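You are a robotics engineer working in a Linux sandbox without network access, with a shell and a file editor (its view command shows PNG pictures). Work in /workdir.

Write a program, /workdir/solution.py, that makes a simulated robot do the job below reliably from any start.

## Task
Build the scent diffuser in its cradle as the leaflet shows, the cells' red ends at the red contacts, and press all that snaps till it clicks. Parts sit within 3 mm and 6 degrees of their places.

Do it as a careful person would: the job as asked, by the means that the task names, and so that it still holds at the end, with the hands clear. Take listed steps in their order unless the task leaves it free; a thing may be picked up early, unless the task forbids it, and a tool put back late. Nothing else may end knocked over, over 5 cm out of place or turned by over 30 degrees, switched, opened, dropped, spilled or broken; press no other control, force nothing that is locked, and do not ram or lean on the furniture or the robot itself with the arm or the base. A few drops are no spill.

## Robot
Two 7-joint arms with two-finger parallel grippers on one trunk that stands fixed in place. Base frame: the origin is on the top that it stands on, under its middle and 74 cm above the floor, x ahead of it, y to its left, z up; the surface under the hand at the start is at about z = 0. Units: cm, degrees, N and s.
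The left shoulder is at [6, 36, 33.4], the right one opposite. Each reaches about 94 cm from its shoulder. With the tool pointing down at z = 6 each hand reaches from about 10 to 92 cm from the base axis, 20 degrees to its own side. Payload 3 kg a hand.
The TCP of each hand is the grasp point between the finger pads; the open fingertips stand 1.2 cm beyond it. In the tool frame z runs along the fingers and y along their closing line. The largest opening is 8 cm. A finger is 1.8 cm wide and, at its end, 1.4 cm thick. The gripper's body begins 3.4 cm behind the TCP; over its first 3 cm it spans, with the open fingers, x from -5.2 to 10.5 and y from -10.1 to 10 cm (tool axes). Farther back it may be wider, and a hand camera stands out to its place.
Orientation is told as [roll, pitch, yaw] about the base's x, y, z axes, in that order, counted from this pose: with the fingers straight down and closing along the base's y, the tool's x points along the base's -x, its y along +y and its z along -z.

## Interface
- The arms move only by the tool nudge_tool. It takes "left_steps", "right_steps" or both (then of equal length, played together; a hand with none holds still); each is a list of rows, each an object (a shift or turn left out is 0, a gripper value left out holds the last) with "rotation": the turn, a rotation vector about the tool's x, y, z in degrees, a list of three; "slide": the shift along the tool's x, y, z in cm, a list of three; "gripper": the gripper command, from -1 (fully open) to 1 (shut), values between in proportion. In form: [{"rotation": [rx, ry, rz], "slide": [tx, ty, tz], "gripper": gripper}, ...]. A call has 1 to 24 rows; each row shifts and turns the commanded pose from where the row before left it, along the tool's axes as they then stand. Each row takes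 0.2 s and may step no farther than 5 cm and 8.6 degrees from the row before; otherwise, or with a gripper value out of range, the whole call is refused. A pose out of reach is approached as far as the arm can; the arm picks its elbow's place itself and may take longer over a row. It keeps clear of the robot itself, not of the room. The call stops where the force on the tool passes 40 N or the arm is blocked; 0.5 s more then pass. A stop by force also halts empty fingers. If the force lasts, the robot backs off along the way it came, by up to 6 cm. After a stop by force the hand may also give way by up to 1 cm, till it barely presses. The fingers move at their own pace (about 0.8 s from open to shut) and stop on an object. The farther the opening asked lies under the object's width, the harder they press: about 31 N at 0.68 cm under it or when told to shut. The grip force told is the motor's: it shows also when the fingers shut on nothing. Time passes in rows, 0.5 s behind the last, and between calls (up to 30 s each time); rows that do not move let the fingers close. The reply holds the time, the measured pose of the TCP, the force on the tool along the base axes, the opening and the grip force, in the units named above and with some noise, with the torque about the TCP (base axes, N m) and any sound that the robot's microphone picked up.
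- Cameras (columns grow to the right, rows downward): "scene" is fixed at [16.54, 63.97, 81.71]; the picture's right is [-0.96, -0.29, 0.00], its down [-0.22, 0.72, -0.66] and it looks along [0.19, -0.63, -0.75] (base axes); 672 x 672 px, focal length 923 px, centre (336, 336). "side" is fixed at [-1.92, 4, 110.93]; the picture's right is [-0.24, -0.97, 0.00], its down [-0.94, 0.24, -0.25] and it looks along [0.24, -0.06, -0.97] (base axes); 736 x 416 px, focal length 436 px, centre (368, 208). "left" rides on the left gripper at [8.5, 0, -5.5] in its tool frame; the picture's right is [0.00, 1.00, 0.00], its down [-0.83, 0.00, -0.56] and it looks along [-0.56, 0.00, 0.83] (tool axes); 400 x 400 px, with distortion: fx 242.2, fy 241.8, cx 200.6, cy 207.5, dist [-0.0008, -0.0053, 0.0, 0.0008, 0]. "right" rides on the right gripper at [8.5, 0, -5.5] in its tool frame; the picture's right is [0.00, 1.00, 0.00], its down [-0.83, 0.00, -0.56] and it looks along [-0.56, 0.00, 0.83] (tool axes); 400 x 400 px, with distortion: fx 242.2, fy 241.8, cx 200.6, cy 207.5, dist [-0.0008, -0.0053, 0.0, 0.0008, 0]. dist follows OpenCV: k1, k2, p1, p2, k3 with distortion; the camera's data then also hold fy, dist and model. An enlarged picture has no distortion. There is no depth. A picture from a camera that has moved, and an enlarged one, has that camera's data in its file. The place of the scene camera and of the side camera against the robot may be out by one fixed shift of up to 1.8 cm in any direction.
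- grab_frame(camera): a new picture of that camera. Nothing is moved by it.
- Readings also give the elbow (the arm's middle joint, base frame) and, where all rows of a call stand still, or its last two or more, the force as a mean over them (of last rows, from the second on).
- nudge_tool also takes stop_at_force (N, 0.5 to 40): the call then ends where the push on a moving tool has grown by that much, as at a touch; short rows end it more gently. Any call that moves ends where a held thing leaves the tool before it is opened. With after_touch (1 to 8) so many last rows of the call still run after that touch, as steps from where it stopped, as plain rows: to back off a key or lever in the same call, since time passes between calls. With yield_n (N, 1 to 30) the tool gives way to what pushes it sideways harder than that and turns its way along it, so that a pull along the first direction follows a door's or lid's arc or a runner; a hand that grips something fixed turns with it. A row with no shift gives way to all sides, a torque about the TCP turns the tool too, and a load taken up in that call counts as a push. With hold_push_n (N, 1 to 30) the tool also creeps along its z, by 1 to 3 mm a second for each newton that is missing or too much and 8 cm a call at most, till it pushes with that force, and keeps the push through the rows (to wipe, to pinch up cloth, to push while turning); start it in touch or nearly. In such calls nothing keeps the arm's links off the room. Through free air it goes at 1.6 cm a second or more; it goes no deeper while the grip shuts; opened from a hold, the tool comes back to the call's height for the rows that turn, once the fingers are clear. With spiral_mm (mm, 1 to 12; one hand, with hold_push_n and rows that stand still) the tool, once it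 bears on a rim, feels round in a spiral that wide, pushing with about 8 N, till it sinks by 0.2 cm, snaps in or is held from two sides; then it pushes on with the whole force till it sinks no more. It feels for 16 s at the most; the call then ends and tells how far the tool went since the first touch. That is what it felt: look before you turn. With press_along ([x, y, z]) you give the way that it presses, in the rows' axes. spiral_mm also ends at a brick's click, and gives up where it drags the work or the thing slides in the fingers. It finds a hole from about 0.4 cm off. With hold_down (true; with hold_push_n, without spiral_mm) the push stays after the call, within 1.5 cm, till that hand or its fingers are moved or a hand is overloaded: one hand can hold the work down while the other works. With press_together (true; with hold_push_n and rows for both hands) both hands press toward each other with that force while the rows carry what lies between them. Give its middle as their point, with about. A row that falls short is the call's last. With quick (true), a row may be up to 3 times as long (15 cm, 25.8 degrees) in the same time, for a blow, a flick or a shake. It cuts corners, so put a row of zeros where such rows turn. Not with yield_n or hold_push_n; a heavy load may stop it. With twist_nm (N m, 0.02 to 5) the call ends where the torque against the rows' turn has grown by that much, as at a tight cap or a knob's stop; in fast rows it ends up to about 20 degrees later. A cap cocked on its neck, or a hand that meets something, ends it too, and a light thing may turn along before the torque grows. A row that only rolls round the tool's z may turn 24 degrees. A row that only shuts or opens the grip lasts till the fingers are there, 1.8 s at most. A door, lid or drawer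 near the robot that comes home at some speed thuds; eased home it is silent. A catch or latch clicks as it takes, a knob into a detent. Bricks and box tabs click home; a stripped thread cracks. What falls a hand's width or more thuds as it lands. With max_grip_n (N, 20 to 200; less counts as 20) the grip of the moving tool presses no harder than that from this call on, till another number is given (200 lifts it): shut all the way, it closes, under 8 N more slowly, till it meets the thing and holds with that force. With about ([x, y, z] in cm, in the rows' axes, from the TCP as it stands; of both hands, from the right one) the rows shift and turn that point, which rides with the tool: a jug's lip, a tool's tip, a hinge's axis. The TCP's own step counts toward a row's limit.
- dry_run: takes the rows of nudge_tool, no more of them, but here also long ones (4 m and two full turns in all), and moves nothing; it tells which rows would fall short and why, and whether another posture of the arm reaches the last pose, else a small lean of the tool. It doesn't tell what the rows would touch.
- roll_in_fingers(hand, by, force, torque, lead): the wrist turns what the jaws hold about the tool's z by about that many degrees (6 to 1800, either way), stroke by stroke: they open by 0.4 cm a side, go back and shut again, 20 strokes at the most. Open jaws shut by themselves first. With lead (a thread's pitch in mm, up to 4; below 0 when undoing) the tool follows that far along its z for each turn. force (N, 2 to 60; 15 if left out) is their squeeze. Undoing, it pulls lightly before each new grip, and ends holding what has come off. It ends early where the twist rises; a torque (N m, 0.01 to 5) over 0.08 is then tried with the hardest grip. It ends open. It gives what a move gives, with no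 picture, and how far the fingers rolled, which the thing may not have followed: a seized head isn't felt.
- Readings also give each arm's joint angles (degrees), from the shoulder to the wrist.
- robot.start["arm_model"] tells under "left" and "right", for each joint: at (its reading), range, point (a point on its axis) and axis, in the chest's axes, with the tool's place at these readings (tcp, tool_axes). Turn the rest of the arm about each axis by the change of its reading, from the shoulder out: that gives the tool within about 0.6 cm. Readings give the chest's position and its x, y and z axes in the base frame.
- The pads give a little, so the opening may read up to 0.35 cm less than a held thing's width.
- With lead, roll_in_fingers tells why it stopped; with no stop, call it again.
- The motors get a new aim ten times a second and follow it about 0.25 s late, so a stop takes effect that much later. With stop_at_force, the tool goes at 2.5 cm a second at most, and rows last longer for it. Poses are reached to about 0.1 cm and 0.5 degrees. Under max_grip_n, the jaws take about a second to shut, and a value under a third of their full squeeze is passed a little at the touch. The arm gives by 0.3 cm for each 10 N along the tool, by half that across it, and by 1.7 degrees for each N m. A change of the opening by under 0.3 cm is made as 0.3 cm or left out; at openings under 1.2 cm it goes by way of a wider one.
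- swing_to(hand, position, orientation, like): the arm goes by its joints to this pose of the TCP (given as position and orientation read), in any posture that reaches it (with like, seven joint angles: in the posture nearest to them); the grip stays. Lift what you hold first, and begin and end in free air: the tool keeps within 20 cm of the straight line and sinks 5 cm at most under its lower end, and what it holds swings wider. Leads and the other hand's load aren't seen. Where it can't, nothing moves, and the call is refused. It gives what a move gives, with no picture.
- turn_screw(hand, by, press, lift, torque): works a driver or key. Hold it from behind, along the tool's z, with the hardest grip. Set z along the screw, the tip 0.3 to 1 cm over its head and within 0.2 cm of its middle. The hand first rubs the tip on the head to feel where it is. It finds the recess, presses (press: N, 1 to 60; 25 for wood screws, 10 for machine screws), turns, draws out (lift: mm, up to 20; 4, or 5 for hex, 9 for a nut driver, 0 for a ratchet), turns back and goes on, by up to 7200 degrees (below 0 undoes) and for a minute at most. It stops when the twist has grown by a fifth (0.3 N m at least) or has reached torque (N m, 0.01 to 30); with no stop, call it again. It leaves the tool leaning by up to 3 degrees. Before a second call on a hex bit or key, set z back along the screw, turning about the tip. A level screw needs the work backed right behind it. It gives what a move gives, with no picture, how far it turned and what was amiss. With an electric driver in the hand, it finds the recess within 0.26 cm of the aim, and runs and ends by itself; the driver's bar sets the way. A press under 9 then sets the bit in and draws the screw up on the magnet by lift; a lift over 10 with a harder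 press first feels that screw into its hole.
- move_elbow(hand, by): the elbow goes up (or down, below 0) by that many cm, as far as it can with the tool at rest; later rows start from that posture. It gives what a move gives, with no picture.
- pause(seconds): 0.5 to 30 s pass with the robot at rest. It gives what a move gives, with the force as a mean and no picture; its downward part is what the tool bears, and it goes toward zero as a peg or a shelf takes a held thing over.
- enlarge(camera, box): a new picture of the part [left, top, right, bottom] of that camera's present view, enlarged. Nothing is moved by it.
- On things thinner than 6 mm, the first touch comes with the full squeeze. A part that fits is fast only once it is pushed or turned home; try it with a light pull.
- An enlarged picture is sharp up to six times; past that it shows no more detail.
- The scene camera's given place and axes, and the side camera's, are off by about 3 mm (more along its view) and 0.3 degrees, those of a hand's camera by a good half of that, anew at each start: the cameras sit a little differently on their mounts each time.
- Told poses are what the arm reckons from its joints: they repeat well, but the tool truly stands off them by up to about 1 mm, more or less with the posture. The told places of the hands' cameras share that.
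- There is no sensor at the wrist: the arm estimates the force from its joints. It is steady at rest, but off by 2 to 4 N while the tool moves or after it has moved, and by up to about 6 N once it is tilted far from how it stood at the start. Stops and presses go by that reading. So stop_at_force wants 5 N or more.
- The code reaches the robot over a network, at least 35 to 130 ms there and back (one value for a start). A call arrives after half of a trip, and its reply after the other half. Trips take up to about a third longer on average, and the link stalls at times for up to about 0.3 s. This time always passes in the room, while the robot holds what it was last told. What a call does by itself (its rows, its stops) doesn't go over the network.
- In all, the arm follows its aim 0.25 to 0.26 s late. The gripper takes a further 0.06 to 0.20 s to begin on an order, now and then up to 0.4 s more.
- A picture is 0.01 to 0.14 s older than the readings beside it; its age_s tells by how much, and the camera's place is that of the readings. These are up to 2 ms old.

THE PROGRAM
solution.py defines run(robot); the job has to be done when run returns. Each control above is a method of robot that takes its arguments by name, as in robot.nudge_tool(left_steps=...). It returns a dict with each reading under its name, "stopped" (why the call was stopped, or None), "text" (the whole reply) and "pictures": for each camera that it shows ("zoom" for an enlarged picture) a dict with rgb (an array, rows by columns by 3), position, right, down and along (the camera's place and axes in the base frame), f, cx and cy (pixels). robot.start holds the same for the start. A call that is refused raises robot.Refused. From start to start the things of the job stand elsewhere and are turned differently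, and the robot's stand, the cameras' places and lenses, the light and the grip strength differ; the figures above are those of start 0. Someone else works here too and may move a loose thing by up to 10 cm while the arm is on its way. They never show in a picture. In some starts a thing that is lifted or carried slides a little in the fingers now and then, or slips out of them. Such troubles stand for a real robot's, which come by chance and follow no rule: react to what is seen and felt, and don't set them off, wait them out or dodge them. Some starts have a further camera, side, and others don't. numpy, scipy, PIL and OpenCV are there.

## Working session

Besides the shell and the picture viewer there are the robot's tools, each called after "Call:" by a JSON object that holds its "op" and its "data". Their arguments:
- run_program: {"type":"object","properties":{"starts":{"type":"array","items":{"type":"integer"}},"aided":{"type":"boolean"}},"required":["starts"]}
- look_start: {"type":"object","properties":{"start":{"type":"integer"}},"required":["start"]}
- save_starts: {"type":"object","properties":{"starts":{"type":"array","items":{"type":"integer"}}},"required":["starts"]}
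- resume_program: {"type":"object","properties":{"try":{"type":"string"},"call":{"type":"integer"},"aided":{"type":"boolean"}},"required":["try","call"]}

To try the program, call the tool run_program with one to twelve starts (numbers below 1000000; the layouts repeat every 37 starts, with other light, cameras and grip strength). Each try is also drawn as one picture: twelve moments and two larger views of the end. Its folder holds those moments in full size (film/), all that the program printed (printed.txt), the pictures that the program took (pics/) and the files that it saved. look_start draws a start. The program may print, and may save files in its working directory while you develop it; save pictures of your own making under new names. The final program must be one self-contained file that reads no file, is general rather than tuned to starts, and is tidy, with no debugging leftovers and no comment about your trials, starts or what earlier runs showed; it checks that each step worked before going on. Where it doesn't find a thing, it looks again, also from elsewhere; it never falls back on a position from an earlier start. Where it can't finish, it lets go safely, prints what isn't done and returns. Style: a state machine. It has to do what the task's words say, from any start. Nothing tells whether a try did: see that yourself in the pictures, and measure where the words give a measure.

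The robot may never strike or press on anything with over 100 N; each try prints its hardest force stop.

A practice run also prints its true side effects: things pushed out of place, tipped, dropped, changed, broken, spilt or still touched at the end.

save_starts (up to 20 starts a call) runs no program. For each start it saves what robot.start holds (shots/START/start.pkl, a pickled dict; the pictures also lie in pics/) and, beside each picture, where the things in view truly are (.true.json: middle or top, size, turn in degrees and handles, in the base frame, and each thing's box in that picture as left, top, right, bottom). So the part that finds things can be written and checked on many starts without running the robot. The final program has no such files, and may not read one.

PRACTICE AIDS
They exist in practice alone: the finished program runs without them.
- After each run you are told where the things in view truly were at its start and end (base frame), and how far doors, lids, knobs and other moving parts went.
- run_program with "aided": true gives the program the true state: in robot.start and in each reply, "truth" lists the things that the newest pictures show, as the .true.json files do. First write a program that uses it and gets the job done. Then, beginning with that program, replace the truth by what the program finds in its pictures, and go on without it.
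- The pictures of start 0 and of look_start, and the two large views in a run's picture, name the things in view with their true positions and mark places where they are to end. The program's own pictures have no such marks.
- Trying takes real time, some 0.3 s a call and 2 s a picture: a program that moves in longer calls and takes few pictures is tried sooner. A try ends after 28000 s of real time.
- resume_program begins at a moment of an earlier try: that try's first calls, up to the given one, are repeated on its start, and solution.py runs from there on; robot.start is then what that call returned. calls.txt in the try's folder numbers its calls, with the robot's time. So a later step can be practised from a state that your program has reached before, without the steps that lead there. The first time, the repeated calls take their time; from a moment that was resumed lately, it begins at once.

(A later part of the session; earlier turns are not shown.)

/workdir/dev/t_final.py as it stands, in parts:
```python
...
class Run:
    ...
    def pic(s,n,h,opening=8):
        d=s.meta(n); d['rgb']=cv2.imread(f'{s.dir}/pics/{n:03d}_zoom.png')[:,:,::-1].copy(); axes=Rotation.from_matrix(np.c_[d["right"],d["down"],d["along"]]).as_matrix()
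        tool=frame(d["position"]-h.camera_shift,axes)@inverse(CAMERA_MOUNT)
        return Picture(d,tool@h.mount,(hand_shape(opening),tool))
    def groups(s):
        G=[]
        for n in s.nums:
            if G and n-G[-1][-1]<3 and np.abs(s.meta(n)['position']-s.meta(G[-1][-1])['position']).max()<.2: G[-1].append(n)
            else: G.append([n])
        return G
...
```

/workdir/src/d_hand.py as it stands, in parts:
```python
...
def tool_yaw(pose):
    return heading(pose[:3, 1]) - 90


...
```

```bash
cd /workdir; for s in 10021 10030 10000; do echo == $s; cat runs/096_start$s/printed.txt | uniq -c | cut -c1-200; ls runs/096_start$s; wc -l runs/096_start$s/calls.txt; done; cat dev/t_8033.py; echo ------; cat dev/t_8033b.py; echo -----; cat dev/p_8033.py; echo ----; cat dev/t_final.py; cat build.sh
```

```text
== 10021
      1 tube bundle, carry: the part is gone from the fingers
     23 tube bundle, set_down: no way to the place
      1 Not done: tube bundle, clear sleeve, vent cap
calls.txt
film
film.png
pics
printed.txt
solution.py
1627 runs/096_start10021/calls.txt
== 10030
      1 chassis, carry: the part is gone from the fingers
     11 chassis, plan: the chassis doesn't show
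      1 Not done: chassis, fan, fan retainer, fan retainer, circuit board, cell, cell, cover, battery hatch, red key cap, green key cap, speed knob, filter pad, turret cup, tube bundle, clear sleeve, 
calls.txt
film
film.png
pics
printed.txt
solution.py
1220 runs/096_start10030/calls.txt
== 10000
      1 fan retainer, approach: the fan retainer is not where it was
      1 cell, carry: the part is gone from the fingers
      4 green key cap, approach: no way to the place
      1 green key cap, grasp: the fingers didn't get round the part
      4 green key cap, approach: no way to the place
      1 green key cap, grasp: the fingers didn't get round the part
      2 green key cap, approach: no way to the place
      1 green key cap, plan: no way to take the part
      4 green key cap, approach: no way to the place
      1 green key cap, grasp: the fingers didn't get round the part
      5 green key cap, approach: no way to the place
      1 green key cap, grasp: the fingers didn't get round the part
      2 green key cap, approach: no way to the place
      1 green key cap, plan: no way to take the part
      1 green key cap, plan: this step has taken too many tries
      1 Not done: green key cap, speed knob, filter pad, turret cup, tube bundle, clear sleeve, vent cap
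calls.txt
film
film.png
pics
printed.txt
solution.py
1198 runs/096_start10000/calls.txt
from t_final import *
R=Run('092_start8033'); G={g[0]:g for g in R.groups()}
grid=Grid(flat(-10,-105),(95,195),.25); kinds=[s.kind for s in LEAFLET]; b=Bench()
F=Finder(R.survey(13),grid); found=F.find(kinds+[CRADLE,RACK]); b.note(found,Room(F,found,R.hands)); b.work=flat(29.5,-6,.6,-90)
b.loose=[t for t in b.loose if t.kind is not CHASSIS]
F=Finder(R.survey(114,2),grid,b.first_room); known=b.placed()+b.fixtures; found=F.find(kinds,known,b.loose,[]); b.note(found,Room(F,known+found,R.hands))
print([(t.kind.name[-7:],t.pose[:2,3].round().tolist(),round(t.rating,2)) for t in found])
others=b.placed()+b.fixtures+[t for t in b.loose if t.kind is not CHASSIS]
true=flat(32.9,-6,1.3,-90); rows=[]
for h in R.hands:
    P=[R.pic(n,h) for k in (219,226,233) for n in G[k]]
    poses=list(perches(Thing(CHASSIS,flat(30.5,-6,4,-90)),others)); fit=fit_perched(CHASSIS,poses,P,others)
    print(h.side,len(poses),round(fit.support,2),step_between(true,fit.pose))
    rows.append(crop(P,(32,-6,2),12,[(CHASSIS.shape,fit.pose)],400,3))
ch=Thing(CHASSIS,fit.pose,perched=True); b.loose=[t for t in b.loose if t.kind is not CHASSIS]+[ch]
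p=Planner(b,R.hands,LEAFLET[0]).best_pickup(None); print('pickup',p and p.cost)
Q=b.room.points; Q=Q[np.linalg.norm(Q[:,:2]-(33,-6),axis=1)<13]; print('room points near',len(Q),len(Q) and (Q.min(0),Q.max(0)))
show(*rows[:1])
------
from t_final import *
R=Run('092_start8033'); S=pickle.load(open('/workdir/shots/8033/start.pkl','rb'))
F=Finder(R.survey(13),Grid(flat(-10,-105),(95,195),.25)); found=F.find([s.kind for s in LEAFLET]+[CRADLE,RACK]); B=Bench(); B.note(found,Room(F,found,R.hands))
L=lambda ts:[(t.kind.name,t.pose) for t in ts]; Q=B.room
pickle.dump(dict(todo=17,trials=[],work=flat(29.5,-6,.6,-90),loose=L(B.loose),fixtures=L(B.fixtures),built=L(B.built),room=(Q.grid.pose,Q.grid.cell,Q.grid.size,Q.bare,Q.points.astype(np.float32)),hand=None,
  hands=[{k:v for k,v in vars(h).items() if k not in('robot','reply')} for h in R.hands],start={k:S[k] for k in('chest position','arm_model')}),open('/workdir/tmp/state_8033.pkl','wb'))
-----
def patch(b):
    b.plan(); b.bench.loose.remove(b.pickup.thing); b.lost=Thing(CHASSIS,flat(30.5,-6,4,-90))
    b.destination=Destination(0,np.eye(4),True); b.seat=b.bench.seat(b.step); n=len(b.todo); plan=b.plan
    def plan_(): return b.finish if len(b.todo)<n-1 else plan()
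    plan_.__name__='plan'; b.plan=plan_
    return b.survey
----
import sys,json,pickle,glob,time,os
exec(''.join(open(f).read() for f in sorted(glob.glob('/workdir/src/*.py'))))
np.set_printoptions(precision=2,suppress=True,linewidth=200)
class Run:
    def __init__(s,name):
        s.dir='/workdir/runs/'+name; S=pickle.load(open(f'/workdir/shots/{name.split("start")[1]}/start.pkl','rb'))
        class R: start=S
        s.hands=[Hand(R,'left'),Hand(R,'right')]; s.nums=sorted(int(os.path.basename(f).split('_')[0]) for f in glob.glob(s.dir+'/pics/*_zoom.json'))
        for h,ns in zip(s.hands,(s.nums[:2],s.nums[2:4])):
            P=[s.pic(n,h) for n in ns]; tool=P[0].hand[1]; along=tool[:3,:3]@CAMERA_MOUNT[:3,2]
            cov=spread([.1]*3,[.12]*3); cov[:3,:3]+=np.outer(along,along)*.04
            F=fit_shape(finger_edges(8),tool,cov,P); h.mount=inverse(F.pose)@tool@CAMERA_MOUNT; h.pose=Builder.parking(h)
    def meta(s,n): return {k:np.array(v) if isinstance(v,list) else v for k,v in json.load(open(f'{s.dir}/pics/{n:03d}_zoom.json')).items()}
    def pic(s,n,h,opening=8):
        d=s.meta(n); d['rgb']=cv2.imread(f'{s.dir}/pics/{n:03d}_zoom.png')[:,:,::-1].copy(); axes=Rotation.from_matrix(np.c_[d["right"],d["down"],d["along"]]).as_matrix()
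        tool=frame(d["position"]-h.camera_shift,axes)@inverse(CAMERA_MOUNT)
        return Picture(d,tool@h.mount,(hand_shape(opening),tool))
    def groups(s):
        G=[]
        for n in s.nums:
            if G and n-G[-1][-1]<3 and np.abs(s.meta(n)['position']-s.meta(G[-1][-1])['position']).max()<.2: G[-1].append(n)
            else: G.append([n])
        return G
    def survey(s,first,rounds=1):
        G=[g for g in s.groups() if g[0]>=first][:8*rounds]
        return [s.pic(n,s.hands[k//4%2]) for k,g in enumerate(G) for n in g]
def crop(P,at,rad,bodies=(),size=300,most=5):
    ims=[]
    for p in sorted(P,key=lambda p:np.linalg.norm(p.eye-at)):
        u=p.project(np.array([at],float))[0][0]
        if p.shows(u[None],5)[0]:
            r=int(rad*p.f/np.linalg.norm(p.eye-at)); im=cv2.resize(cv2.getRectSubPix(np.clip(p.rgb[:,:,::-1]*1.3,0,255).astype(np.uint8),(2*r,2*r),tuple(map(float,u))),(size,size),interpolation=cv2.INTER_CUBIC)
            for (sh,po),c in zip(bodies,[(0,255,255),(0,0,255),(255,0,255)]):
                for q in (p.project(visible_edges(sh,po,p.eye,[])[0])[0]-u)*size/2/r+size/2: cv2.circle(im,(int(q[0]),int(q[1])),0,c,-1)
            ims.append(im)
    return np.hstack((ims+[np.zeros((size,size,3),np.uint8)]*most)[:most])
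def quad(P,bodies=(),size=250):
    row=[]
    for p in P:
        im=np.clip(p.rgb[:,:,::-1]*1.3,0,255).astype(np.uint8).copy()
        for sh,po in bodies:
            u=p.project(visible_edges(sh,po,p.eye,[p.hand])[0])[0]
            for q in u[p.shows(u)]: cv2.circle(im,(int(q[0]),int(q[1])),2,(0,255,255),-1)
        row.append(cv2.resize(im,(size,size),interpolation=cv2.INTER_AREA))
    return np.hstack([np.vstack(row[:2]),np.vstack(row[2:])])
def show(*ims): cv2.imwrite('/workdir/tmp/v.png',np.vstack(ims))
#!/bin/bash
# build.sh final | build.sh [state.pkl [patch.py]]
cd /workdir
if [ "$1" = final ]; then cat src/*.py > solution.py; else
(cat src/*.py; echo "RESUME='${1:+/workdir/$1}'"; cat dev/hooks.py $2) > solution.py; fi
python -m py_compile solution.py && wc -l solution.py
```

```bash
cd /workdir; cat src/f_finding.py
```

```text
# ----------------------------------------------------------------------------
# Finding things by colour and outline
# ----------------------------------------------------------------------------

ANY = (-9, 9)
COLOURS = {  # ranges of log brightness, blueness and greenness, counted from the table's
    "table": ((-9, 0.6), (-0.27, 0.45), (-0.13, 0.13)),
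    "neutral": (ANY, (-0.9, -0.27), (-0.15, 0.15)),
    "dark": ((-9, 0.3), (-0.9, -0.27), (-0.15, 0.15)),
    "grey": ((-0.3, 0.8), (-0.9, -0.3), (-0.15, 0.15)),
    "hazy": ((-0.2, 0.6), (-0.45, -0.11), (-0.15, 0.15)),
    "pale": ((0.25, 9), (-1.0, -0.3), (-0.15, 0.15)),
    "white": ((0.55, 9), (-1.0, -0.3), (-0.15, 0.15)),
    "not white": ((-9, 0.4), ANY, ANY),
    "orange": (ANY, (-9, -1.0), (-0.22, 0.22)),
    "red": (ANY, (-9, -0.85), (-9, -0.22)),
    "lime": (ANY, (-9, -0.75), (0.28, 9)),
    "green": (ANY, (-0.75, -0.05), (0.2, 9)),
    "teal": (ANY, (-0.05, 0.7), (0.17, 9)),
}
BITS = {name: 1 << k for k, name in enumerate(["seen", *COLOURS])}
FAINT_RATING, SURE_RATING = 0.03, 0.12   # of a thing that is found


def colour_bits(picture):
    """For each pixel the colours that it may be; none where the hand is in the way."""
    red, green, blue = np.log(picture.soft + 6).transpose(2, 0, 1)
    tone = np.dstack([(red + green + blue) / 3, blue - red, green - (red + blue) / 2])
    bluish = (np.abs(tone[..., 1] - 0.74) < 0.41) & (np.abs(tone[..., 2]) < 0.15)
    tone -= np.median(tone[bluish], axis=0) if bluish.mean() > 0.02 else (np.median(tone[..., 0]) - 0.8, 0.55, 0.02)
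    bits = np.full(bluish.shape, BITS["seen"], np.uint16)
    for name, ranges in COLOURS.items():
        low, high = np.transpose(ranges)
        bits[cv2.inRange(tone, low.astype(float), high.astype(float)) > 0] |= BITS[name]
    coarse = np.dstack(np.meshgrid(*(np.linspace(0, size - 1, 80) for size in picture.size)))
    hand = hidden_by([picture.hand], picture.on_plane(coarse, 0).reshape(-1, 3), picture.eye, 0.15)
    bits[cv2.resize(hand.reshape(80, 80).astype(np.float32), tuple(picture.size)) > 0] = 0
    return bits


class Grid:
    """Square cells over the table; the pose is that of the first cell."""

    def __init__(self, pose, extent, cell):
        self.pose, self.cell = pose, cell
        self.size = tuple(int(length / cell) + 1 for length in extent)

    def lay(self, image, picture, z):
        """The picture's image as it falls on the cells at this height."""
        lens = np.array([[picture.f, 0, picture.centre[0]], [0, picture.f, picture.centre[1]], [0, 0, 1]])
        cells = np.c_[self.pose[:3, :2] * self.cell, self.pose[:3, 3] + z * UP - picture.eye]
        return cv2.warpPerspective(image, lens @ picture.pose[:3, :3].T @ cells, self.size,
                                   flags=cv2.INTER_NEAREST | cv2.WARP_INVERSE_MAP)

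    def places(self, rows, columns, z=0.0):
        return carry(self.pose, np.stack(np.broadcast_arrays(columns * self.cell, rows * self.cell, z), -1))

    def all_places(self):
        return self.places(*np.indices(self.size[::-1]))

    def cells_under(self, places):
        """The rows and columns of the nearest cells."""
        cells = np.round(carry(inverse(self.pose), places)[:, :2] / self.cell).astype(int)
        columns, rows = cells.clip(0, np.subtract(self.size, 1)).T
        return rows, columns

    def values_at(self, values, places):
        """What the cells hold under these places; 0 outside the grid."""
        cells = carry(inverse(self.pose), places)[..., 1::-1] / self.cell
        return ndimage.map_coordinates(values, np.moveaxis(cells, -1, 0), float, order=1)


def disc(radius):
    return cv2.getStructuringElement(cv2.MORPH_ELLIPSE, (2 * int(round(radius)) + 1,) * 2)


def outline(points):
    return cv2.convexHull(np.round(np.asarray(points)[:, :2] * 16).astype(np.int32))


class Finder:
    """Looks for things in a set of pictures; less so where the room is known to hold something large."""

    def __init__(self, pictures, grid, room=None):
        self.pictures, self.grid, self.shares = pictures, grid, {}
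        self.open = room.grid.values_at(room.open, grid.all_places()) if room else np.ones(grid.size[::-1])
        self.bits = [colour_bits(picture) for picture in pictures]

    def share(self, colour, z):
        """For each cell the share of its views that show the colour, and whether it is seen at all."""
        key = colour, round(z * 4) / 4
        if key not in self.shares:
            hits, seen = np.zeros((2, *self.grid.size[::-1]), np.float32)
            for picture, bits in zip(self.pictures, self.bits):
                laid = self.grid.lay(bits, picture, key[1])
                hits += (laid & BITS[colour]) > 0
                seen += laid > 0
            self.shares[key] = hits / np.maximum(seen, 1), np.minimum(seen, 1)
        return self.shares[key]

    @staticmethod
    def mean_under(mask, layer):
        values, seen = (cv2.filter2D(image, -1, mask / np.float32(mask.sum()), borderType=cv2.BORDER_CONSTANT)
                        for image in layer)
        return np.clip(values / np.maximum(seen, 0.6), 0, 1)

    def likeness(self, kind, pose):
        """For each cell how well the colours there suit the kind, lying as in the pose."""
        cell, points = self.grid.cell, carry(pose, kind.shape.skin)
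        half = int(np.abs(points[:, :2]).max() / cell) + 6
        foot = cv2.fillConvexPoly(np.zeros((2 * half + 1,) * 2, np.uint8), outline(points / cell + half), 1, shift=4)
        inside, ring = cv2.erode(foot, disc(1)), cv2.dilate(foot, disc(4)) - cv2.dilate(foot, disc(1))
        own, (table, seen) = self.share(kind.colour, points[:, 2].mean()), self.share("table", 0)
        if kind is SLEEVE and not lies(pose):   # only its upper rim shows well
            inside, own = foot - cv2.erode(foot, disc(2)), self.share(kind.colour, kind.height)
        score = self.mean_under(inside, own) * (1 - 0.7 * self.mean_under(ring, own))
        score *= 0.2 + 0.8 * self.mean_under(ring, (np.minimum(2.5 * table, 1), seen)) ** 2
        for colour, group in itertools.groupby(kind.side_marks if lies(pose) else kind.marks, lambda mark: mark[0]):
            patches = np.zeros_like(foot)
            for _, middle, radius in group:
                x, y, z = carry(pose, middle)
                cv2.circle(patches, (round(x / cell) + half, round(y / cell) + half), round(radius / cell), 1, -1)
            score *= 0.25 + 0.75 * self.mean_under(patches, self.share(colour, z))
        return score

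    def guesses(self, kind, count):
        """The likeliest poses of the kind, with their scores."""
        found = []
        for rest in kind.rests[:1] if kind.tumbles else kind.rests:
            period = (360 if kind.side_marks else 180) if lies(rest) else kind.period
            size = np.abs(carry(rest, kind.shape.skin)[:, :2]).max()
            yaws = np.arange(0, period, np.clip(35 / size, 4, 15)) if period > 72 else [0]
            best, turns = np.zeros((2, *self.grid.size[::-1]), np.float32)
            for yaw in yaws:
                score = self.likeness(kind, flat(yaw=yaw) @ rest)
                turns[score > best] = yaw
                best = np.maximum(best, score)
            best *= 0.4 + 0.6 * self.open
            for _ in range(count):
                row, column = np.unravel_index(best.argmax(), best.shape)
                place = self.grid.places(row, column)
                found.append((float(best[row, column]), flat(*place, turns[row, column]) @ rest))
                cv2.circle(best, (int(column), int(row)), int(max(0.7 * size, 1.2) / self.grid.cell), 0, -1)
        return sorted(found, key=lambda guess: -guess[0])

    def nearest_pictures(self, points):
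        showing = [picture for picture in self.pictures if picture.shows(picture.project(points)[0]).mean() > 0.15]
        return sorted(showing, key=lambda picture: np.linalg.norm(picture.eye - points.mean(0)))[:5]

    def examine(self, kind, score, pose, propped=False):
        pictures = self.nearest_pictures(carry(pose, kind.shape.skin))
        fit = fit_propped(kind, raised(pose, 0.4), 0.3, pictures) if propped else fit_resting(kind, pose, 0.3, pictures)
        return Thing(kind, fit.pose if propped else levelled(kind, fit.pose), score * fit.support)

    def find(self, kinds, known=(), earlier=(), missed=()):
        """One thing for each entry of the list, as far as they show; no two in one place.

        The places of earlier things are looked at too; a place counts less where a close look has missed the thing.
        """
        candidates = []
        for kind in dict.fromkeys(kinds):
            guesses = self.guesses(kind, kinds.count(kind) + 5)
            least = max(0.04, 0.3 * guesses[kinds.count(kind) - 1][0])
            guesses += [(0.4, thing.pose) for thing in earlier if thing.kind is kind]
            candidates += [self.examine(kind, score, pose) for score, pose in guesses if score > least]
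        candidates = [thing for thing in candidates
                      if thing.rating > (FAINT_RATING if self.grid.values_at(self.open, thing.points()).mean() > 0.7
                                         else SURE_RATING)]
        for thing, miss in itertools.product(candidates, missed):
            if thing.kind is miss.kind and lies(thing.pose) == lies(miss.pose) and overlap(thing, miss) > 0.3:
                thing.rating *= 0.4
        wanted, found = list(kinds), []
        for thing in sorted(candidates, key=lambda thing: -thing.rating):
            rivals = [other for other in [*known, *found] if not (may_touch(thing, other) or may_touch(other, thing))]
            if thing.kind in wanted and all(overlap(thing, other) < 0.3 for other in rivals):
                wanted.remove(thing.kind)
                found.append(thing)
        return [self.examine(thing.kind, 1, thing.pose, True) if props_under(thing, [*known, *found]) else thing
                for thing in found]


def levelled(kind, pose):
    """The nearest pose in which the thing lies flat on the table."""
    rest = max((*kind.rests, END_OVER_END), key=lambda rest: rest[2, :3] @ pose[2, :3])
    return flat(*(pose @ inverse(rest))[:2, 3], 0, heading((pose @ inverse(rest))[:3, 0])) @ rest


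def fit_resting(kind, pose, doubt, pictures, blockers=()):
    pose = levelled(kind, pose)
    shape, spin, variants = kind.shape, 15 * doubt, [np.eye(4)]
    if kind is BUNDLE and lies(pose):
        shape = toppled_bundle_shape()
        variants = [end @ flat(z=along) for end in (np.eye(4), END_OVER_END) for along in (0, -0.8, 0.8, -1.6, 1.6)]
    elif lies(pose):
        middle, turns = flat(z=kind.height / 2), sorted(range(-80, 81, 20), key=abs)
        variants = [middle @ frame(axes=turn((by, 0, 0))) @ inverse(middle) for by in turns]
    elif kind.period == 72:
        spin, variants = 7, [flat(yaw=by) for by in (0, 18, 36, -18)]
    elif kind.period == 0:
        spin = 0.01
    cov = spread((doubt, doubt, 0.06), (0.15, 0.15, spin))
    return best_fit(fit_shape(shape, pose @ variant, cov, pictures, blockers) for variant in variants)


def whichever_way_up(kind, fit, pictures, blockers):
    """The fit of a small part, or a clearly better one in any of its rests at the same place."""
    floor = carry(fit.pose, kind.shape.skin)[:, 2].min()
    perched = floor > 0.25
    place = *carry(fit.pose, kind.height / 2 * UP)[:2], floor * perched
    cov = spread((0.3, 0.3, 0.3), (8, 8, 8)) if perched else spread((0.3, 0.3, 0.06), (2.5, 2.5, 8))
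    poses = [flat(*place, yaw) @ rest for rest in kind.rests for yaw in range(0, 360, 20 if lies(rest) else 360)]
    other = max((fit_shape(kind.shape, pose, cov, pictures, blockers) for pose in poses), key=Fit.evidence)
    other.pose = other.pose if perched else levelled(kind, other.pose)
    return other if other.evidence() > fit.evidence() + 4 else fit


def fit_propped(kind, pose, doubt, pictures, blockers=()):
    """Fits a thing that is round about its x and lies on something."""
    cov = spread([doubt] * 3, (0.01, 20 * doubt, 15 * doubt), pose[:3, :3])
    return fit_shape(kind.shape, pose, cov, pictures, blockers)


def seat_guesses(seat, kind):
    """Poses, with their spreads, of a part in its seat, proud of it, or with one side or end on its rim."""
    guesses = [((0, 0, 0), 0.08, 1.5), ((0, 0, 0.4), 0.1, 5)]
    guesses += [((*polar(0.4, side), 0.4, *polar(11, side - 90)), 0.2, 4) for side in range(0, 360, 60)]
    guesses += [((*(0.6 * side * seat[:2, 0]), 0.4), 0.2, 3) for side in SIDES]
    return [(shifted(seat, step), spread((doubt, doubt, 0.2), (tilt, tilt, 1.5 if kind.period else 0.01)))
            for step, doubt, tilt in guesses]


def height_map(things, grid):
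    points, heights = np.vstack([thing.points() for thing in things]), np.zeros(grid.size[::-1])
    np.maximum.at(heights, grid.cells_under(points), points[:, 2])
    return ndimage.grey_closing(heights, 5)


def perches(lost, things):
    """Poses in which a part that left the fingers like this may have come to rest on the things."""
    kind, grid = lost.kind, Grid(flat(*(lost.pose[:2, 3] - 20)), (40, 40), 0.2)
    heights = height_map(things, grid)
    yaws = heading(lost.pose[:3, 0]) + np.array((0, -15, 15, -30, 30) if kind.period else (0,))
    for x, y, yaw in itertools.product(*(lost.pose[:2, 3:] + np.arange(-7, 7.1, 0.5)), yaws):
        foot = carry(flat(x, y, 0, yaw), kind.shape.skin)[:, :2]
        under = np.c_[foot, heights[grid.cells_under(np.c_[foot, 0 * foot[:, 0]])]]
        if under[:, 2].max() > 0.1:
            faces = ConvexHull(np.vstack([under, under * (1, 1, 0) - UP])).equations
            faces = faces[faces[:, 2] > 0.7]
            levels = -(faces[:, :2] @ (x, y) + faces[:, 3]) / faces[:, 2]
            for normal, level in zip(faces[levels.argsort()[:1], :3], np.sort(levels)):
                yield frame((x, y, level), Rotation.align_vectors(normal, UP)[0].as_matrix()) @ flat(yaw=yaw)


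def fit_perched(kind, poses, pictures, others):
    """The best fit near any of the poses, by its edges and its colour, that isn't one of the other things."""
    blockers = [other.body() for other in others]
    taken = np.array([other.middle() for other in others if other.kind.tumbles or other.kind is kind] + [-9 * UP])
    masks = [((colour_bits(picture) & BITS[kind.colour]) > 0).astype(np.float32) for picture in pictures]
    skin = kind.shape.skin[::len(kind.shape.skin) // 60 + 1]

    def coloured(poses):
        pixels = [picture.project([carry(pose, skin) for pose in poses])[0] for picture in pictures]
        shown = [picture.shows(at) for picture, at in zip(pictures, pixels)]
        hits = [picture.sample(at, mask) for picture, at, mask in zip(pictures, pixels, masks)]
        return np.multiply(hits, shown).sum((0, 2)) / (1 + np.sum(shown, (0, 2)))

    poses, spin, fits = [poses[k] for k in np.argsort(-coloured(poses))[:60]], 7 if kind.period else 0.01, []
    for doubts in [((0.25, 0.25, 0.3), (6, 6, spin)), ((0.5, 0.5, 0.6), (8, 3, spin))]:
        fits += [fit_shape(kind.shape, pose, spread(*doubts, pose[:3, :3]), pictures, blockers) for pose in poses]
        for fit in fits:
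            fit.support *= np.linalg.norm(taken - Thing(kind, fit.pose).middle(), axis=1).min() > 0.8
        ranks = np.argsort(-(0.3 + coloured([fit.pose for fit in fits])) * [fit.support for fit in fits])
        poses = [fits[k].pose for k in ranks[:12]]
    return whichever_way_up(kind, fits[ranks[0]], pictures, blockers) if kind.tumbles else fits[ranks[0]]


def overlap(a, b):
    """The share of the smaller footprint that lies in the other."""
    hulls = [cv2.convexHull(thing.points()[:, :2].astype(np.float32)) for thing in (a, b)]
    return cv2.intersectConvexConvex(*hulls)[0] / min(map(cv2.contourArea, hulls))


def may_touch(thing, other):
    """A cell may lie on its rack, and a small part under the bulge of the sleeve."""
    return (thing.kind is CELL and other.kind is RACK) or (thing.kind.tumbles and other.kind is SLEEVE)


def props_under(thing, others):
    return [other for other in others if thing.kind is CELL and other.kind is RACK and overlap(thing, other) > 0.01]
```

View /workdir/runs/096_start10021/film.png

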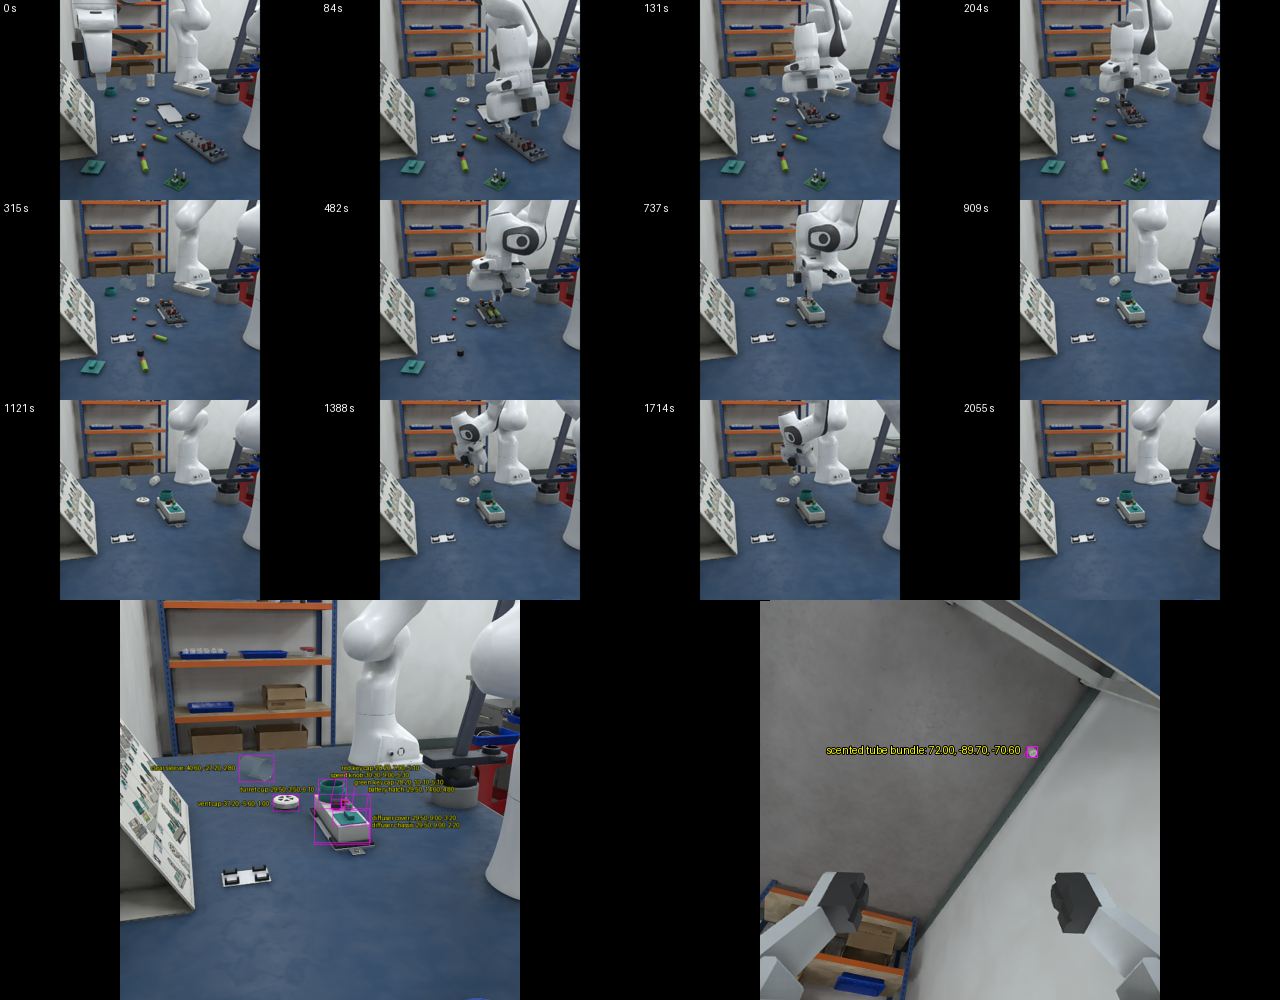

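```bash
cd /workdir; cat src/d_hand.py; sed -n 1470,1510p runs/096_start10021/calls.txt | cut -c1-170
```

```text
# ----------------------------------------------------------------------------
# One arm with its gripper and camera
# ----------------------------------------------------------------------------

CAMERA_MOUNT = frame((8.5, 0, -5.5), turn((0, -34.216, 0)) @ turn((0, 0, 90)))
FINGERTIP, FINGER_WIDTH, WIDE_OPEN = 1.2, 1.8, 8.0
FINGER_EDGES = [((0.872, 0.913, -0.499), (0.826, 0.924, 0.999)), ((0.85, 0.785, -0.501), (-0.85, 0.786, -0.492)),
                ((0.738, 0.101, 1.107), (0.748, 0.8, 1.122)), ((-0.858, 0.05, -0.481), (-0.865, 0.699, -0.495))]
CAMERA_BOX = np.array([(3.0, -2.2, -9.5), (10.6, 2.2, -4.5)])
FINGERS, PALM, CAMERA = slice(0, 6), slice(6, 11), 10   # among the hand's boxes
WRIST_LENGTH, WRIST_OFFSET = 20.7, 8.8
WRIST_SWEEP = np.array([[(-15, -8, -27), (15, 8, -14.7)], [(-8, -15, -27), (8, 15, -14.7)]])   # at any roll
FREE_AIR = 32.0                             # above all that stands on the table
HARD_PUSH = 22.0
EASY_POSTURE = (-32, 0, 135, 0, 77, 0)      # the joints after the first, with the tool pointing down


def finger_edges(opening):
    shape = Shape(0.05)
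    for side, ends in itertools.product(SIDES, FINGER_EDGES):
        shape.line(*[(x, side * (opening / 2 + y), z) for x, y, z in ends], margin=0.08)
    return shape


def hand_shape(opening):
    """The gripper as boxes in the tool frame."""
    shape, gap = Shape(), opening / 2
    for side in SIDES:
        shape.block(both(FINGER_WIDTH / 2), (side * gap, side * (gap + 1.45)), (-0.6, FINGERTIP))
        shape.block(both(1.0), (side * (gap + 0.8), side * (gap + 2.1)), (-1.8, -0.6))
        shape.block(both(1.1), (side * (gap + 1.2), side * (gap + 2.65)), (-3.4, -1.8))
    shape.block(both(2.2), both(10.3), (-4.2, -3.4)).block(both(3.2), both(10.3), (-10.5, -4.2))
    shape.block((-5.2, -3.0), both(2.2), (-9.6, -4.3)).block(both(6.0), both(6.0), (-28.0, -10.5))
    return shape


@cache
def hand_boxes(opening):
    return np.array(hand_shape(opening).boxes + [CAMERA_BOX])


def tool_axes(yaw, lean=0.0):
    """Fingers down, then leaned about their closing line; a lean above 0 lifts the camera."""
    return turn((0, 0, yaw)) @ turn((0, lean, 0)) @ POINTING_DOWN


def tool_yaw(pose):
    return heading(pose[:3, 1]) - 90


def poses_between(corners, pace, twist):
    """Even steps from the first pose through the others, none longer or more turned than this."""
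    for start, end in itertools.pairwise(corners):
        count = max(1, int(np.ceil((apart(start, end) / (pace, twist)).max())))
        yield from (shifted(start, step_between(start, end) * (k + 1) / count) for k in range(count))


def rows_along(corners, pace, twist=8.0):
    poses = [corners[0], *poses_between(corners, pace, twist)]
    steps = (step_between(start, end).reshape(2, 3) @ start[:3, :3] for start, end in itertools.pairwise(poses))
    return [{"slide": slide.tolist(), "rotation": rotation.tolist()} for slide, rotation in steps]


def apart(a, b):
    """Distance and angle between two poses."""
    return np.linalg.norm(step_between(a, b).reshape(2, 3), axis=1)


class Hand:
    def __init__(self, robot, side):
        self.robot, self.side, self.mount = robot, side, CAMERA_MOUNT
        self.shoulder = np.array(robot.start["chest position"]) + robot.start["arm_model"][side]["point"][0]
        self.outward = np.sign(self.shoulder[1])
        self.sense = robot.start["arm_model"][side]["axis"][0][2]
        self.roll_middle = -45.0 * self.outward
        self.clicked, self.dropped, self.shunned = False, False, []
        self.read(robot.start)
        self.lens = robot.start["pictures"][side]
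        self.camera_shift = self.lens["position"] - (self.pose @ CAMERA_MOUNT)[:3, 3]

    def read(self, reply):
        axes = Rotation.from_euler("xyz", reply[f"{self.side}_orientation"], degrees=True).as_matrix()
        self.pose = frame(reply[f"{self.side}_position"], axes @ POINTING_DOWN)
        self.opening, self.angles = reply[f"{self.side}_gripper_width"], reply[f"{self.side}_joint angles"]
        self.clicked |= any(word in str(reply.get("heard")) for word in ("snap", "click"))
        self.dropped |= "left the tool" in str(reply.get("stopped"))
        return reply

    # Moving

    def send(self, rows, **options):
        """Plays the rows; tells whether they all ran."""
        for first in range(0, len(rows), 24):
            if self.read(self.robot.nudge_tool(**{f"{self.side}_steps": rows[first:first + 24]}, **options))["stopped"]:
                return False
        return True

    def follow(self, poses, pace=4.0, **options):
        return self.send(rows_along([self.pose, *poses], pace), **options)

    def reach(self, pose, pace=2.0, within=0.025, **options):
        """Goes to the pose and takes out what the joints' friction leaves."""
        for _ in range(4):
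            if not self.follow([pose], pace, **options) or (apart(self.pose, pose) < (within, 10 * within)).all():
                break
        return (apart(self.pose, pose) < (0.3, 2.0)).all()

    def rise(self, by, pace=1.5):
        return self.follow([raised(self.pose, by)], pace)

    def swing_high(self, pose):
        """A move well above everything on the table."""
        return self.follow(self.arc(self.round_shoulder(self.pose), self.round_shoulder(pose)), 4.8)

    def push(self, force, **options):
        """Pushes straight down, however the tool leans. A hard push circles a little, so that nothing sticks."""
        rows = [{}] * 6
        if force > HARD_PUSH:
            circle = [(0, 0, 0), *((*polar(0.12, angle), 0) for angle in range(0, 361, 45)), (0, 0, 0)]
            rows[3:3] = [{"slide": slide.tolist()} for slide in np.diff(circle, axis=0) @ self.pose[:3, :3]]
        return self.send(rows, hold_push_n=force, press_along=(-self.pose[2, :3]).tolist(), **options)

    def open_to(self, opening, **options):
        return self.send([{"gripper": float(np.clip(1 - 2 * opening / WIDE_OPEN, -1, 1))}], **options)

    def rest(self, seconds=0.5):
        self.read(self.robot.pause(seconds=seconds))

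    def move_elbow(self, by):
        self.read(self.robot.move_elbow(hand=self.side, by=by))

    def swing_to(self, pose, angles):
        """Goes to the pose by the joints, in a posture like these angles; tells whether the arm found a way."""
        orientation = Rotation.from_matrix(pose[:3, :3] @ POINTING_DOWN).as_euler("xyz", degrees=True)
        with suppress(self.robot.Refused):
            self.read(self.robot.swing_to(hand=self.side, position=pose[:3, 3].tolist(),
                                          orientation=orientation.tolist(), like=angles.tolist()))
            return True
        return False

    def unwind(self, pose):
        """Brings the arm back to its easy posture at a pose high in free air; by stages, where one swing won't do."""
        easy, nearer = (np.array([self.sense * bearing, *EASY_POSTURE])
                        for bearing in (self.round_shoulder(pose)[1], self.round_shoulder(self.pose)[1] / 2))
        if (np.abs(self.angles - easy).max() < 35 and apart(self.pose, pose)[0] < 3) or self.swing_to(pose, easy):
            return
        stages = [*np.linspace(self.angles, nearer, 10)[1:], *np.linspace(nearer, easy, 3)[1:]]
        if all(self.tool_at(angles)[2, 3] > FREE_AIR - 5 for angles in stages):
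            for angles in stages:
                self.swing_to(self.tool_at(angles), angles)
            self.swing_to(pose, easy)

    # Reach

    def tool_at(self, angles):
        model = self.robot.start["arm_model"][self.side]
        pose = frame(self.robot.start["chest position"])
        for point, axis, change in zip(model["point"], model["axis"], angles - model["at"]):
            pose = pose @ frame(point, turn(np.multiply(axis, change))) @ inverse(frame(point))
        return pose @ frame(model["tcp"], np.transpose(model["tool_axes"]))

    def can_follow(self, poses):
        rows = rows_along([self.pose, *poses], 400, 170)
        return f"{self.side} hand would fall short" not in self.robot.dry_run(**{f"{self.side}_steps": rows})

    def strain(self, poses):
        """How near these tool poses are to the limits, at 1, that the reach, the wrist's roll and the other arm set."""
        x, y, z, place = np.moveaxis(poses[..., :3, :], -1, 0)
        away = place - WRIST_LENGTH * z - self.shoulder
        ahead, aside, axial = ((away * axis).sum(-1) for axis in (x, y, z))
        distance = np.hypot(axial, np.hypot(ahead, aside) - WRIST_OFFSET)
        roll = wrapped(np.degrees(np.arctan2(-aside, -ahead)) - self.roll_middle)
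        bearing = np.arctan2(*(place - self.shoulder).T[1::-1]).T
        twist = wrapped(np.degrees(np.arctan2(-y[..., 0], y[..., 1]) - bearing) - self.roll_middle)
        other_arm = np.hypot(away[..., 0], away[..., 1] + 2 * self.shoulder[1])
        return np.max([(46 - distance) / 26, (distance - 46) / 25, np.abs(roll) / 150, np.abs(twist) / 157,
                       (46 - other_arm) / 24], axis=0)

    def reluctance(self, poses):
        """The cost of trying these tool poses again, or poses near those that have failed."""
        cost = 0
        for pose in self.shunned:
            shift = np.linalg.norm(poses[..., :3, 3] - pose[:3, 3], axis=-1)
            angle = np.degrees(np.linalg.norm(poses[..., :3, :3] - pose[:3, :3], axis=(-2, -1)) / np.sqrt(2))
            cost = cost + np.where((shift < 0.7) & (angle < 5), np.inf, 3.0 * ((shift < 3) & (angle < 20)))
        return cost

    def is_wound_up(self):
        return max(abs(self.angles[0]), abs(self.angles[2])) > 125

    def wrist_is_straight(self):
        return self.angles[5] < 15

    def is_cornered(self):
        """With the shoulder near its end and the wrist nearly straight, the arm may lurch if it moves sideways."""
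        return self.is_wound_up() and self.wrist_is_straight()

    def wrist_height(self, pose):
        """How high the forearm would end at this tool pose, with the wrist rolled as it is now."""
        return carry(pose, (*polar(WRIST_OFFSET, self.angles[6]), -WRIST_LENGTH))[2]

    def round_shoulder(self, pose):
        """Distance and bearing from the shoulder, height, the wrist's roll and the tool's lean."""
        away = pose[:2, 3] - self.shoulder[:2]
        roll = self.roll_middle + wrapped(tool_yaw(pose) - heading(away) - self.roll_middle)
        lean = turn_of(turn((0, 0, -tool_yaw(pose))) @ pose[:3, :3] @ POINTING_DOWN)
        return np.r_[np.linalg.norm(away), heading(away), pose[2, 3], roll, lean]

    def pose_at(self, distance, bearing, z, roll=0.0, *lean):
        axes = turn((0, 0, bearing + roll)) @ turn(lean or (0, 0, 0)) @ POINTING_DOWN
        return frame((*(self.shoulder[:2] + polar(distance, bearing)), z), axes)

    def arc(self, a, b):
        """Poses that swing round the shoulder between two places told as by round_shoulder."""
        count = int(np.ceil(max(abs(b[1] - a[1]) / 15, abs(b[3] - a[3]) / 30, 1)))
        return [self.pose_at(*(a + (b - a) * share)) for share in np.linspace(0, 1, count + 1)[1:]]

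    # Seeing

    def body(self):
        return hand_shape(self.opening), self.pose

    def enlarge(self, corner, side):
        box = [int(pixel) for pixel in (*corner, *np.add(corner, side))]
        data = self.robot.enlarge(camera=self.side, box=box)["pictures"]["zoom"]
        axes = Rotation.from_matrix(np.c_[data["right"], data["down"], data["along"]]).as_matrix()
        pose = frame(data["position"] - self.camera_shift, axes) @ inverse(CAMERA_MOUNT) @ self.mount
        return Picture(data, pose, self.body())

    def quarters(self):
        half = len(self.lens["rgb"]) // 2
        return [self.enlarge(corner, half) for corner in itertools.product((0, half), repeat=2)]

    def photograph(self, points, margin=0.3, tiles=2):
        """Enlarged pictures, at most tiles by tiles, of as many of the points as the camera sees."""
        view = Picture(self.lens, self.pose @ self.mount, self.body())
        pixels, depth = view.project(points)
        seen = view.shows(pixels) & (depth > 2)
        if not seen.any():
            return []
        pixels, border = pixels[seen], margin * view.f / np.median(depth[seen])
        low, high = np.maximum(pixels.min(0) - border, 0), np.minimum(pixels.max(0) + border, view.size)
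        side = int(np.ceil(max((high - low).max() / tiles, view.size[0] / 6)))
        if (high - low).max() < view.size[0] / 3.5:
            side = max(side, int(np.ceil((high - low).max())))
        counts = np.ceil((high - low) / side - 1e-6).astype(int)
        pictures = []
        for cell in itertools.product(*map(range, counts)):
            corner = np.clip(np.round((low + high) / 2 + (cell - counts / 2) * side), 0, view.size - side)
            if (np.abs(pixels - corner - side / 2) < side / 2 + border / 2).all(1).any():
                pictures.append(self.enlarge(corner, side))
        return pictures

    def calibrate(self):
        """Finds how the camera sits on its mount from where it sees the fingers."""
        edges, along = finger_edges(self.opening), self.pose[:3, :3] @ self.mount[:3, 2]
        points = carry(self.pose, edges.points)
        pictures = [picture for side in SIDES
                    for picture in self.photograph(points[side * edges.points[:, 1] > 0], 0.5, 1)]
        cov = spread([0.1] * 3, [0.12] * 3)
        cov[:3, :3] += np.outer(along, along) * 0.04
        fit = fit_shape(edges, self.pose, cov, pictures)
        if fit.support > 0.45:
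            self.mount = inverse(fit.pose) @ self.pose @ self.mount
        return fit.support > 0.45
1470 1848.0 s swing_to
1471 1850.9 s swing_to
1472 1851.8 s move_elbow
1473 1852.0 s dry_run
1474 1856.2 s nudge_tool
1475 1857.0 s nudge_tool
1476 1857.1 s enlarge
1477 1857.3 s enlarge
1478 1857.4 s enlarge
1479 1857.5 s enlarge
1480 1861.1 s nudge_tool
1481 1862.4 s nudge_tool
1482 1863.2 s nudge_tool
1483 1864.0 s nudge_tool
1484 1864.9 s nudge_tool
1485 1868.3 s nudge_tool
1486 1869.1 s nudge_tool
1487 1870.0 s nudge_tool
1488 1870.8 s nudge_tool
1489 1871.6 s nudge_tool
1490 1873.3 s nudge_tool
1491 1874.5 s pause
1492 1875.5 s nudge_tool
1493 1875.6 s enlarge
1494 1875.8 s enlarge
1495 1875.9 s enlarge
1496 1876.0 s enlarge
1497 1879.2 s move_elbow
1498 1881.9 s move_elbow
1499 1882.0 s dry_run
1500 1883.5 s nudge_tool
1501 1888.3 s nudge_tool
1502 1889.3 s move_elbow
1503 1890.6 s enlarge
1504 1890.8 s enlarge
1505 1890.9 s enlarge
1506 1891.0 s enlarge
1507 1893.8 s move_elbow
1508 1895.3 s enlarge
1509 1895.4 s enlarge
1510 1895.6 s enlarge
```

```bash
cd /workdir/dev; cat > t_10021.py <<'E'
from t_final import *
R=Run('096_start10021'); G=R.groups()
for g in G:
    if g[0]>330:
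        p=R.pic(g[0],R.hands[1]); t=p.hand[1]
        print(g[0],len(g),t[:3,3].round(1),round(tool_yaw(t)),t[:3,2].round(2))
E
python t_10021.py | tail -110
```

```text
332 4 [39.7 48.3  3.4] 39 [ 0. -0. -1.]
352 8 [29.9  8.9  6.9] 1 [ 0.   -0.01 -1.  ]
364 8 [30.1  9.   5.3] 0 [-0.13 -0.   -0.99]
382 4 [30.   9.   7.9] 0 [-0.13  0.01 -0.99]
397 4 [38.2 27.4  5.7] -228 [ 0.  0. -1.]
414 4 [38.2 27.2  3.6] -228 [ 0.  0. -1.]
422 8 [30.7 14.3  7.4] -270 [ 0. -0. -1.]
435 8 [30.6 14.3  5.7] -270 [ 0. -0. -1.]
467 4 [45.6 40.1  5.6] -93 [-0.   -0.01 -1.  ]
485 4 [45.7 40.2  3.5] -92 [ 0.  0. -1.]
493 8 [28.2 14.6  7.1] -90 [ 0.01 -0.   -1.  ]
506 8 [28.3 14.5  5.4] -90 [ 0.   -0.02 -1.  ]
542 4 [ 11.1 -15.8   7.5] -58 [ 0.15 -0.23 -0.96]
560 4 [ 11.1 -16.    4.5] -57 [ 0.15 -0.23 -0.96]
569 9 [42.4  9.2 10.9] -90 [ 0.01 -0.28 -0.96]
580 4 [29.5  8.8  8.3] -90 [ 0.01 -0.28 -0.96]
609 4 [58.3 37.6  5.7] -23 [ 0.26 -0.1  -0.96]
627 4 [58.4 37.5  4.1] -23 [ 0.26 -0.11 -0.96]
637 8 [29.4 14.6  8.5] -180 [-0.25 -0.01 -0.97]
649 8 [29.2 14.7  6.9] -180 [-0.25 -0.01 -0.97]
670 1 [43.5 10.4  5.3] -45 [ 0.01 -0.   -1.  ]
683 1 [43.6 10.4  3.3] -45 [-0. -0. -1.]
688 5 [28.1  8.   8.6] -105 [ 0. -0. -1.]
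698 5 [28.1  8.1  7. ] -105 [-0.01  0.   -1.  ]
723 1 [42.   2.3  5.3] -225 [ 0.  0. -1.]
734 1 [41.9  2.4  3.4] -225 [-0.01  0.   -1.  ]
740 5 [28.2 10.1  8.8] -255 [ 0.01  0.01 -1.  ]
749 5 [28.1 10.2  7.3] -255 [ 0.  0. -1.]
773 1 [45.4 34.1  5.6] -75 [ 0.  0. -1.]
787 1 [45.4 34.1  3.4] -75 [ 0.  0. -1.]
793 5 [30.1  8.9  8.9] 0 [-0.    0.01 -1.  ]
802 5 [30.1  9.   7.4] 0 [-0.01  0.01 -1.  ]
822 4 [38.4 16.   5. ] -165 [ 0.   -0.01 -1.  ]
840 4 [38.3 15.9  3.6] -165 [-0.   -0.01 -1.  ]
849 8 [29.5  3.4  8.6] -30 [ 0.    0.01 -1.  ]
861 8 [29.5  3.5  7. ] -30 [ 0.  0. -1.]
877 1 [29.6  3.4 10.1] -30 [ 0.    0.01 -1.  ]
882 4 [ 50.  -20.5   7.5] -182 [ 0. -0. -1.]
899 4 [ 49.9 -20.5   3.5] -185 [ 0.    0.01 -1.  ]
907 8 [29.3  3.5  8.6] -90 [ 0. -0. -1.]
919 8 [29.4  3.5  7.1] -90 [-0.  0. -1.]
944 4 [ 28.6 -28.2  10.8] -143 [ 0.  0. -1.]
961 4 [ 28.7 -28.2   8.2] -143 [ 0.  0. -1.]
982 4 [30.3  7.  48. ] -50 [-0.17  0.21 -0.96]
987 4 [42.6 26.3 47.8] -15 [-0.27  0.07 -0.96]
992 4 [41.7 48.8 48. ] 20 [-0.25 -0.09 -0.96]
997 4 [27.6 67.1 48. ] 55 [-0.16 -0.24 -0.96]
1003 4 [30.6 -7.1 48. ] 50 [-0.18 -0.21 -0.96]
1008 4 [ 42.6 -26.3  48.1] 15 [-0.27 -0.07 -0.96]
1013 4 [ 41.7 -48.9  48. ] -20 [-0.26  0.09 -0.96]
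1018 4 [ 27.6 -67.1  48. ] -55 [-0.16  0.23 -0.96]
1028 4 [ 26.2 -30.3   8.3] 54 [-0.43 -0.58 -0.7 ]
1043 4 [ 26.6 -31.1   8.2] 31 [-0.29 -0.18 -0.94]
1060 4 [ 26.  -30.2   8.3] 55 [-0.41 -0.59 -0.69]
1075 4 [ 26.5 -31.1   8.2] 31 [-0.29 -0.18 -0.94]
1092 4 [ 26.  -30.2   8.2] 55 [-0.42 -0.59 -0.69]
1108 4 [ 26.5 -31.    8.1] 31 [-0.29 -0.18 -0.94]
1125 4 [ 26.1 -30.1   8.2] 55 [-0.42 -0.59 -0.69]
1141 4 [ 26.6 -31.1   8.1] 32 [-0.29 -0.18 -0.94]
1158 4 [ 26.  -30.2   8.3] 55 [-0.41 -0.59 -0.7 ]
1173 4 [ 26.6 -31.1   8.3] 31 [-0.29 -0.17 -0.94]
1189 4 [ 26.1 -30.2   8.3] 55 [-0.41 -0.59 -0.69]
1206 4 [ 26.6 -31.1   8.2] 31 [-0.29 -0.18 -0.94]
1222 4 [ 26.1 -30.2   8.1] 55 [-0.42 -0.59 -0.69]
1238 4 [ 26.6 -31.1   8.1] 31 [-0.29 -0.17 -0.94]
1254 4 [ 26.1 -30.2   8.2] 55 [-0.42 -0.58 -0.69]
1269 4 [ 26.5 -31.2   8.2] 31 [-0.29 -0.18 -0.94]
1286 4 [ 26.  -30.2   8.3] 55 [-0.42 -0.59 -0.7 ]
1301 4 [ 26.7 -31.1   8.2] 31 [-0.29 -0.18 -0.94]
1318 4 [ 26.1 -30.2   8.1] 55 [-0.41 -0.58 -0.7 ]
1334 4 [ 26.7 -31.1   8.2] 31 [-0.29 -0.18 -0.94]
1350 4 [ 26.1 -30.2   8.2] 55 [-0.41 -0.59 -0.69]
1366 4 [ 26.6 -31.2   8.2] 31 [-0.29 -0.18 -0.94]
1382 4 [ 26.1 -30.2   8.2] 55 [-0.42 -0.59 -0.69]
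1397 4 [ 26.5 -31.1   8.2] 32 [-0.29 -0.18 -0.94]
1414 4 [ 26.1 -30.2   8.1] 55 [-0.42 -0.58 -0.7 ]
1430 4 [ 26.6 -31.1   8.2] 31 [-0.29 -0.18 -0.94]
1446 4 [ 26.  -30.2   8.2] 55 [-0.41 -0.59 -0.7 ]
1462 4 [ 26.5 -31.    8.2] 31 [-0.29 -0.18 -0.94]
1478 4 [ 26.1 -30.2   8.2] 55 [-0.42 -0.59 -0.69]
1493 4 [ 26.6 -31.    8.2] 31 [-0.29 -0.18 -0.94]
1509 4 [ 26.  -30.2   8.2] 55 [-0.41 -0.59 -0.69]
1525 4 [ 26.6 -31.    8.2] 31 [-0.29 -0.18 -0.94]
1541 4 [ 26.1 -30.2   8.2] 55 [-0.42 -0.59 -0.69]
1558 4 [ 25.9 -30.3   4. ] 55 [-0.41 -0.59 -0.7 ]
1568 12 [ 22.2 -70.5  44. ] -65 [ 0. -0. -1.]
1584 76 [ 22.2 -70.5  44. ] -65 [ 0. -0. -1.]
```

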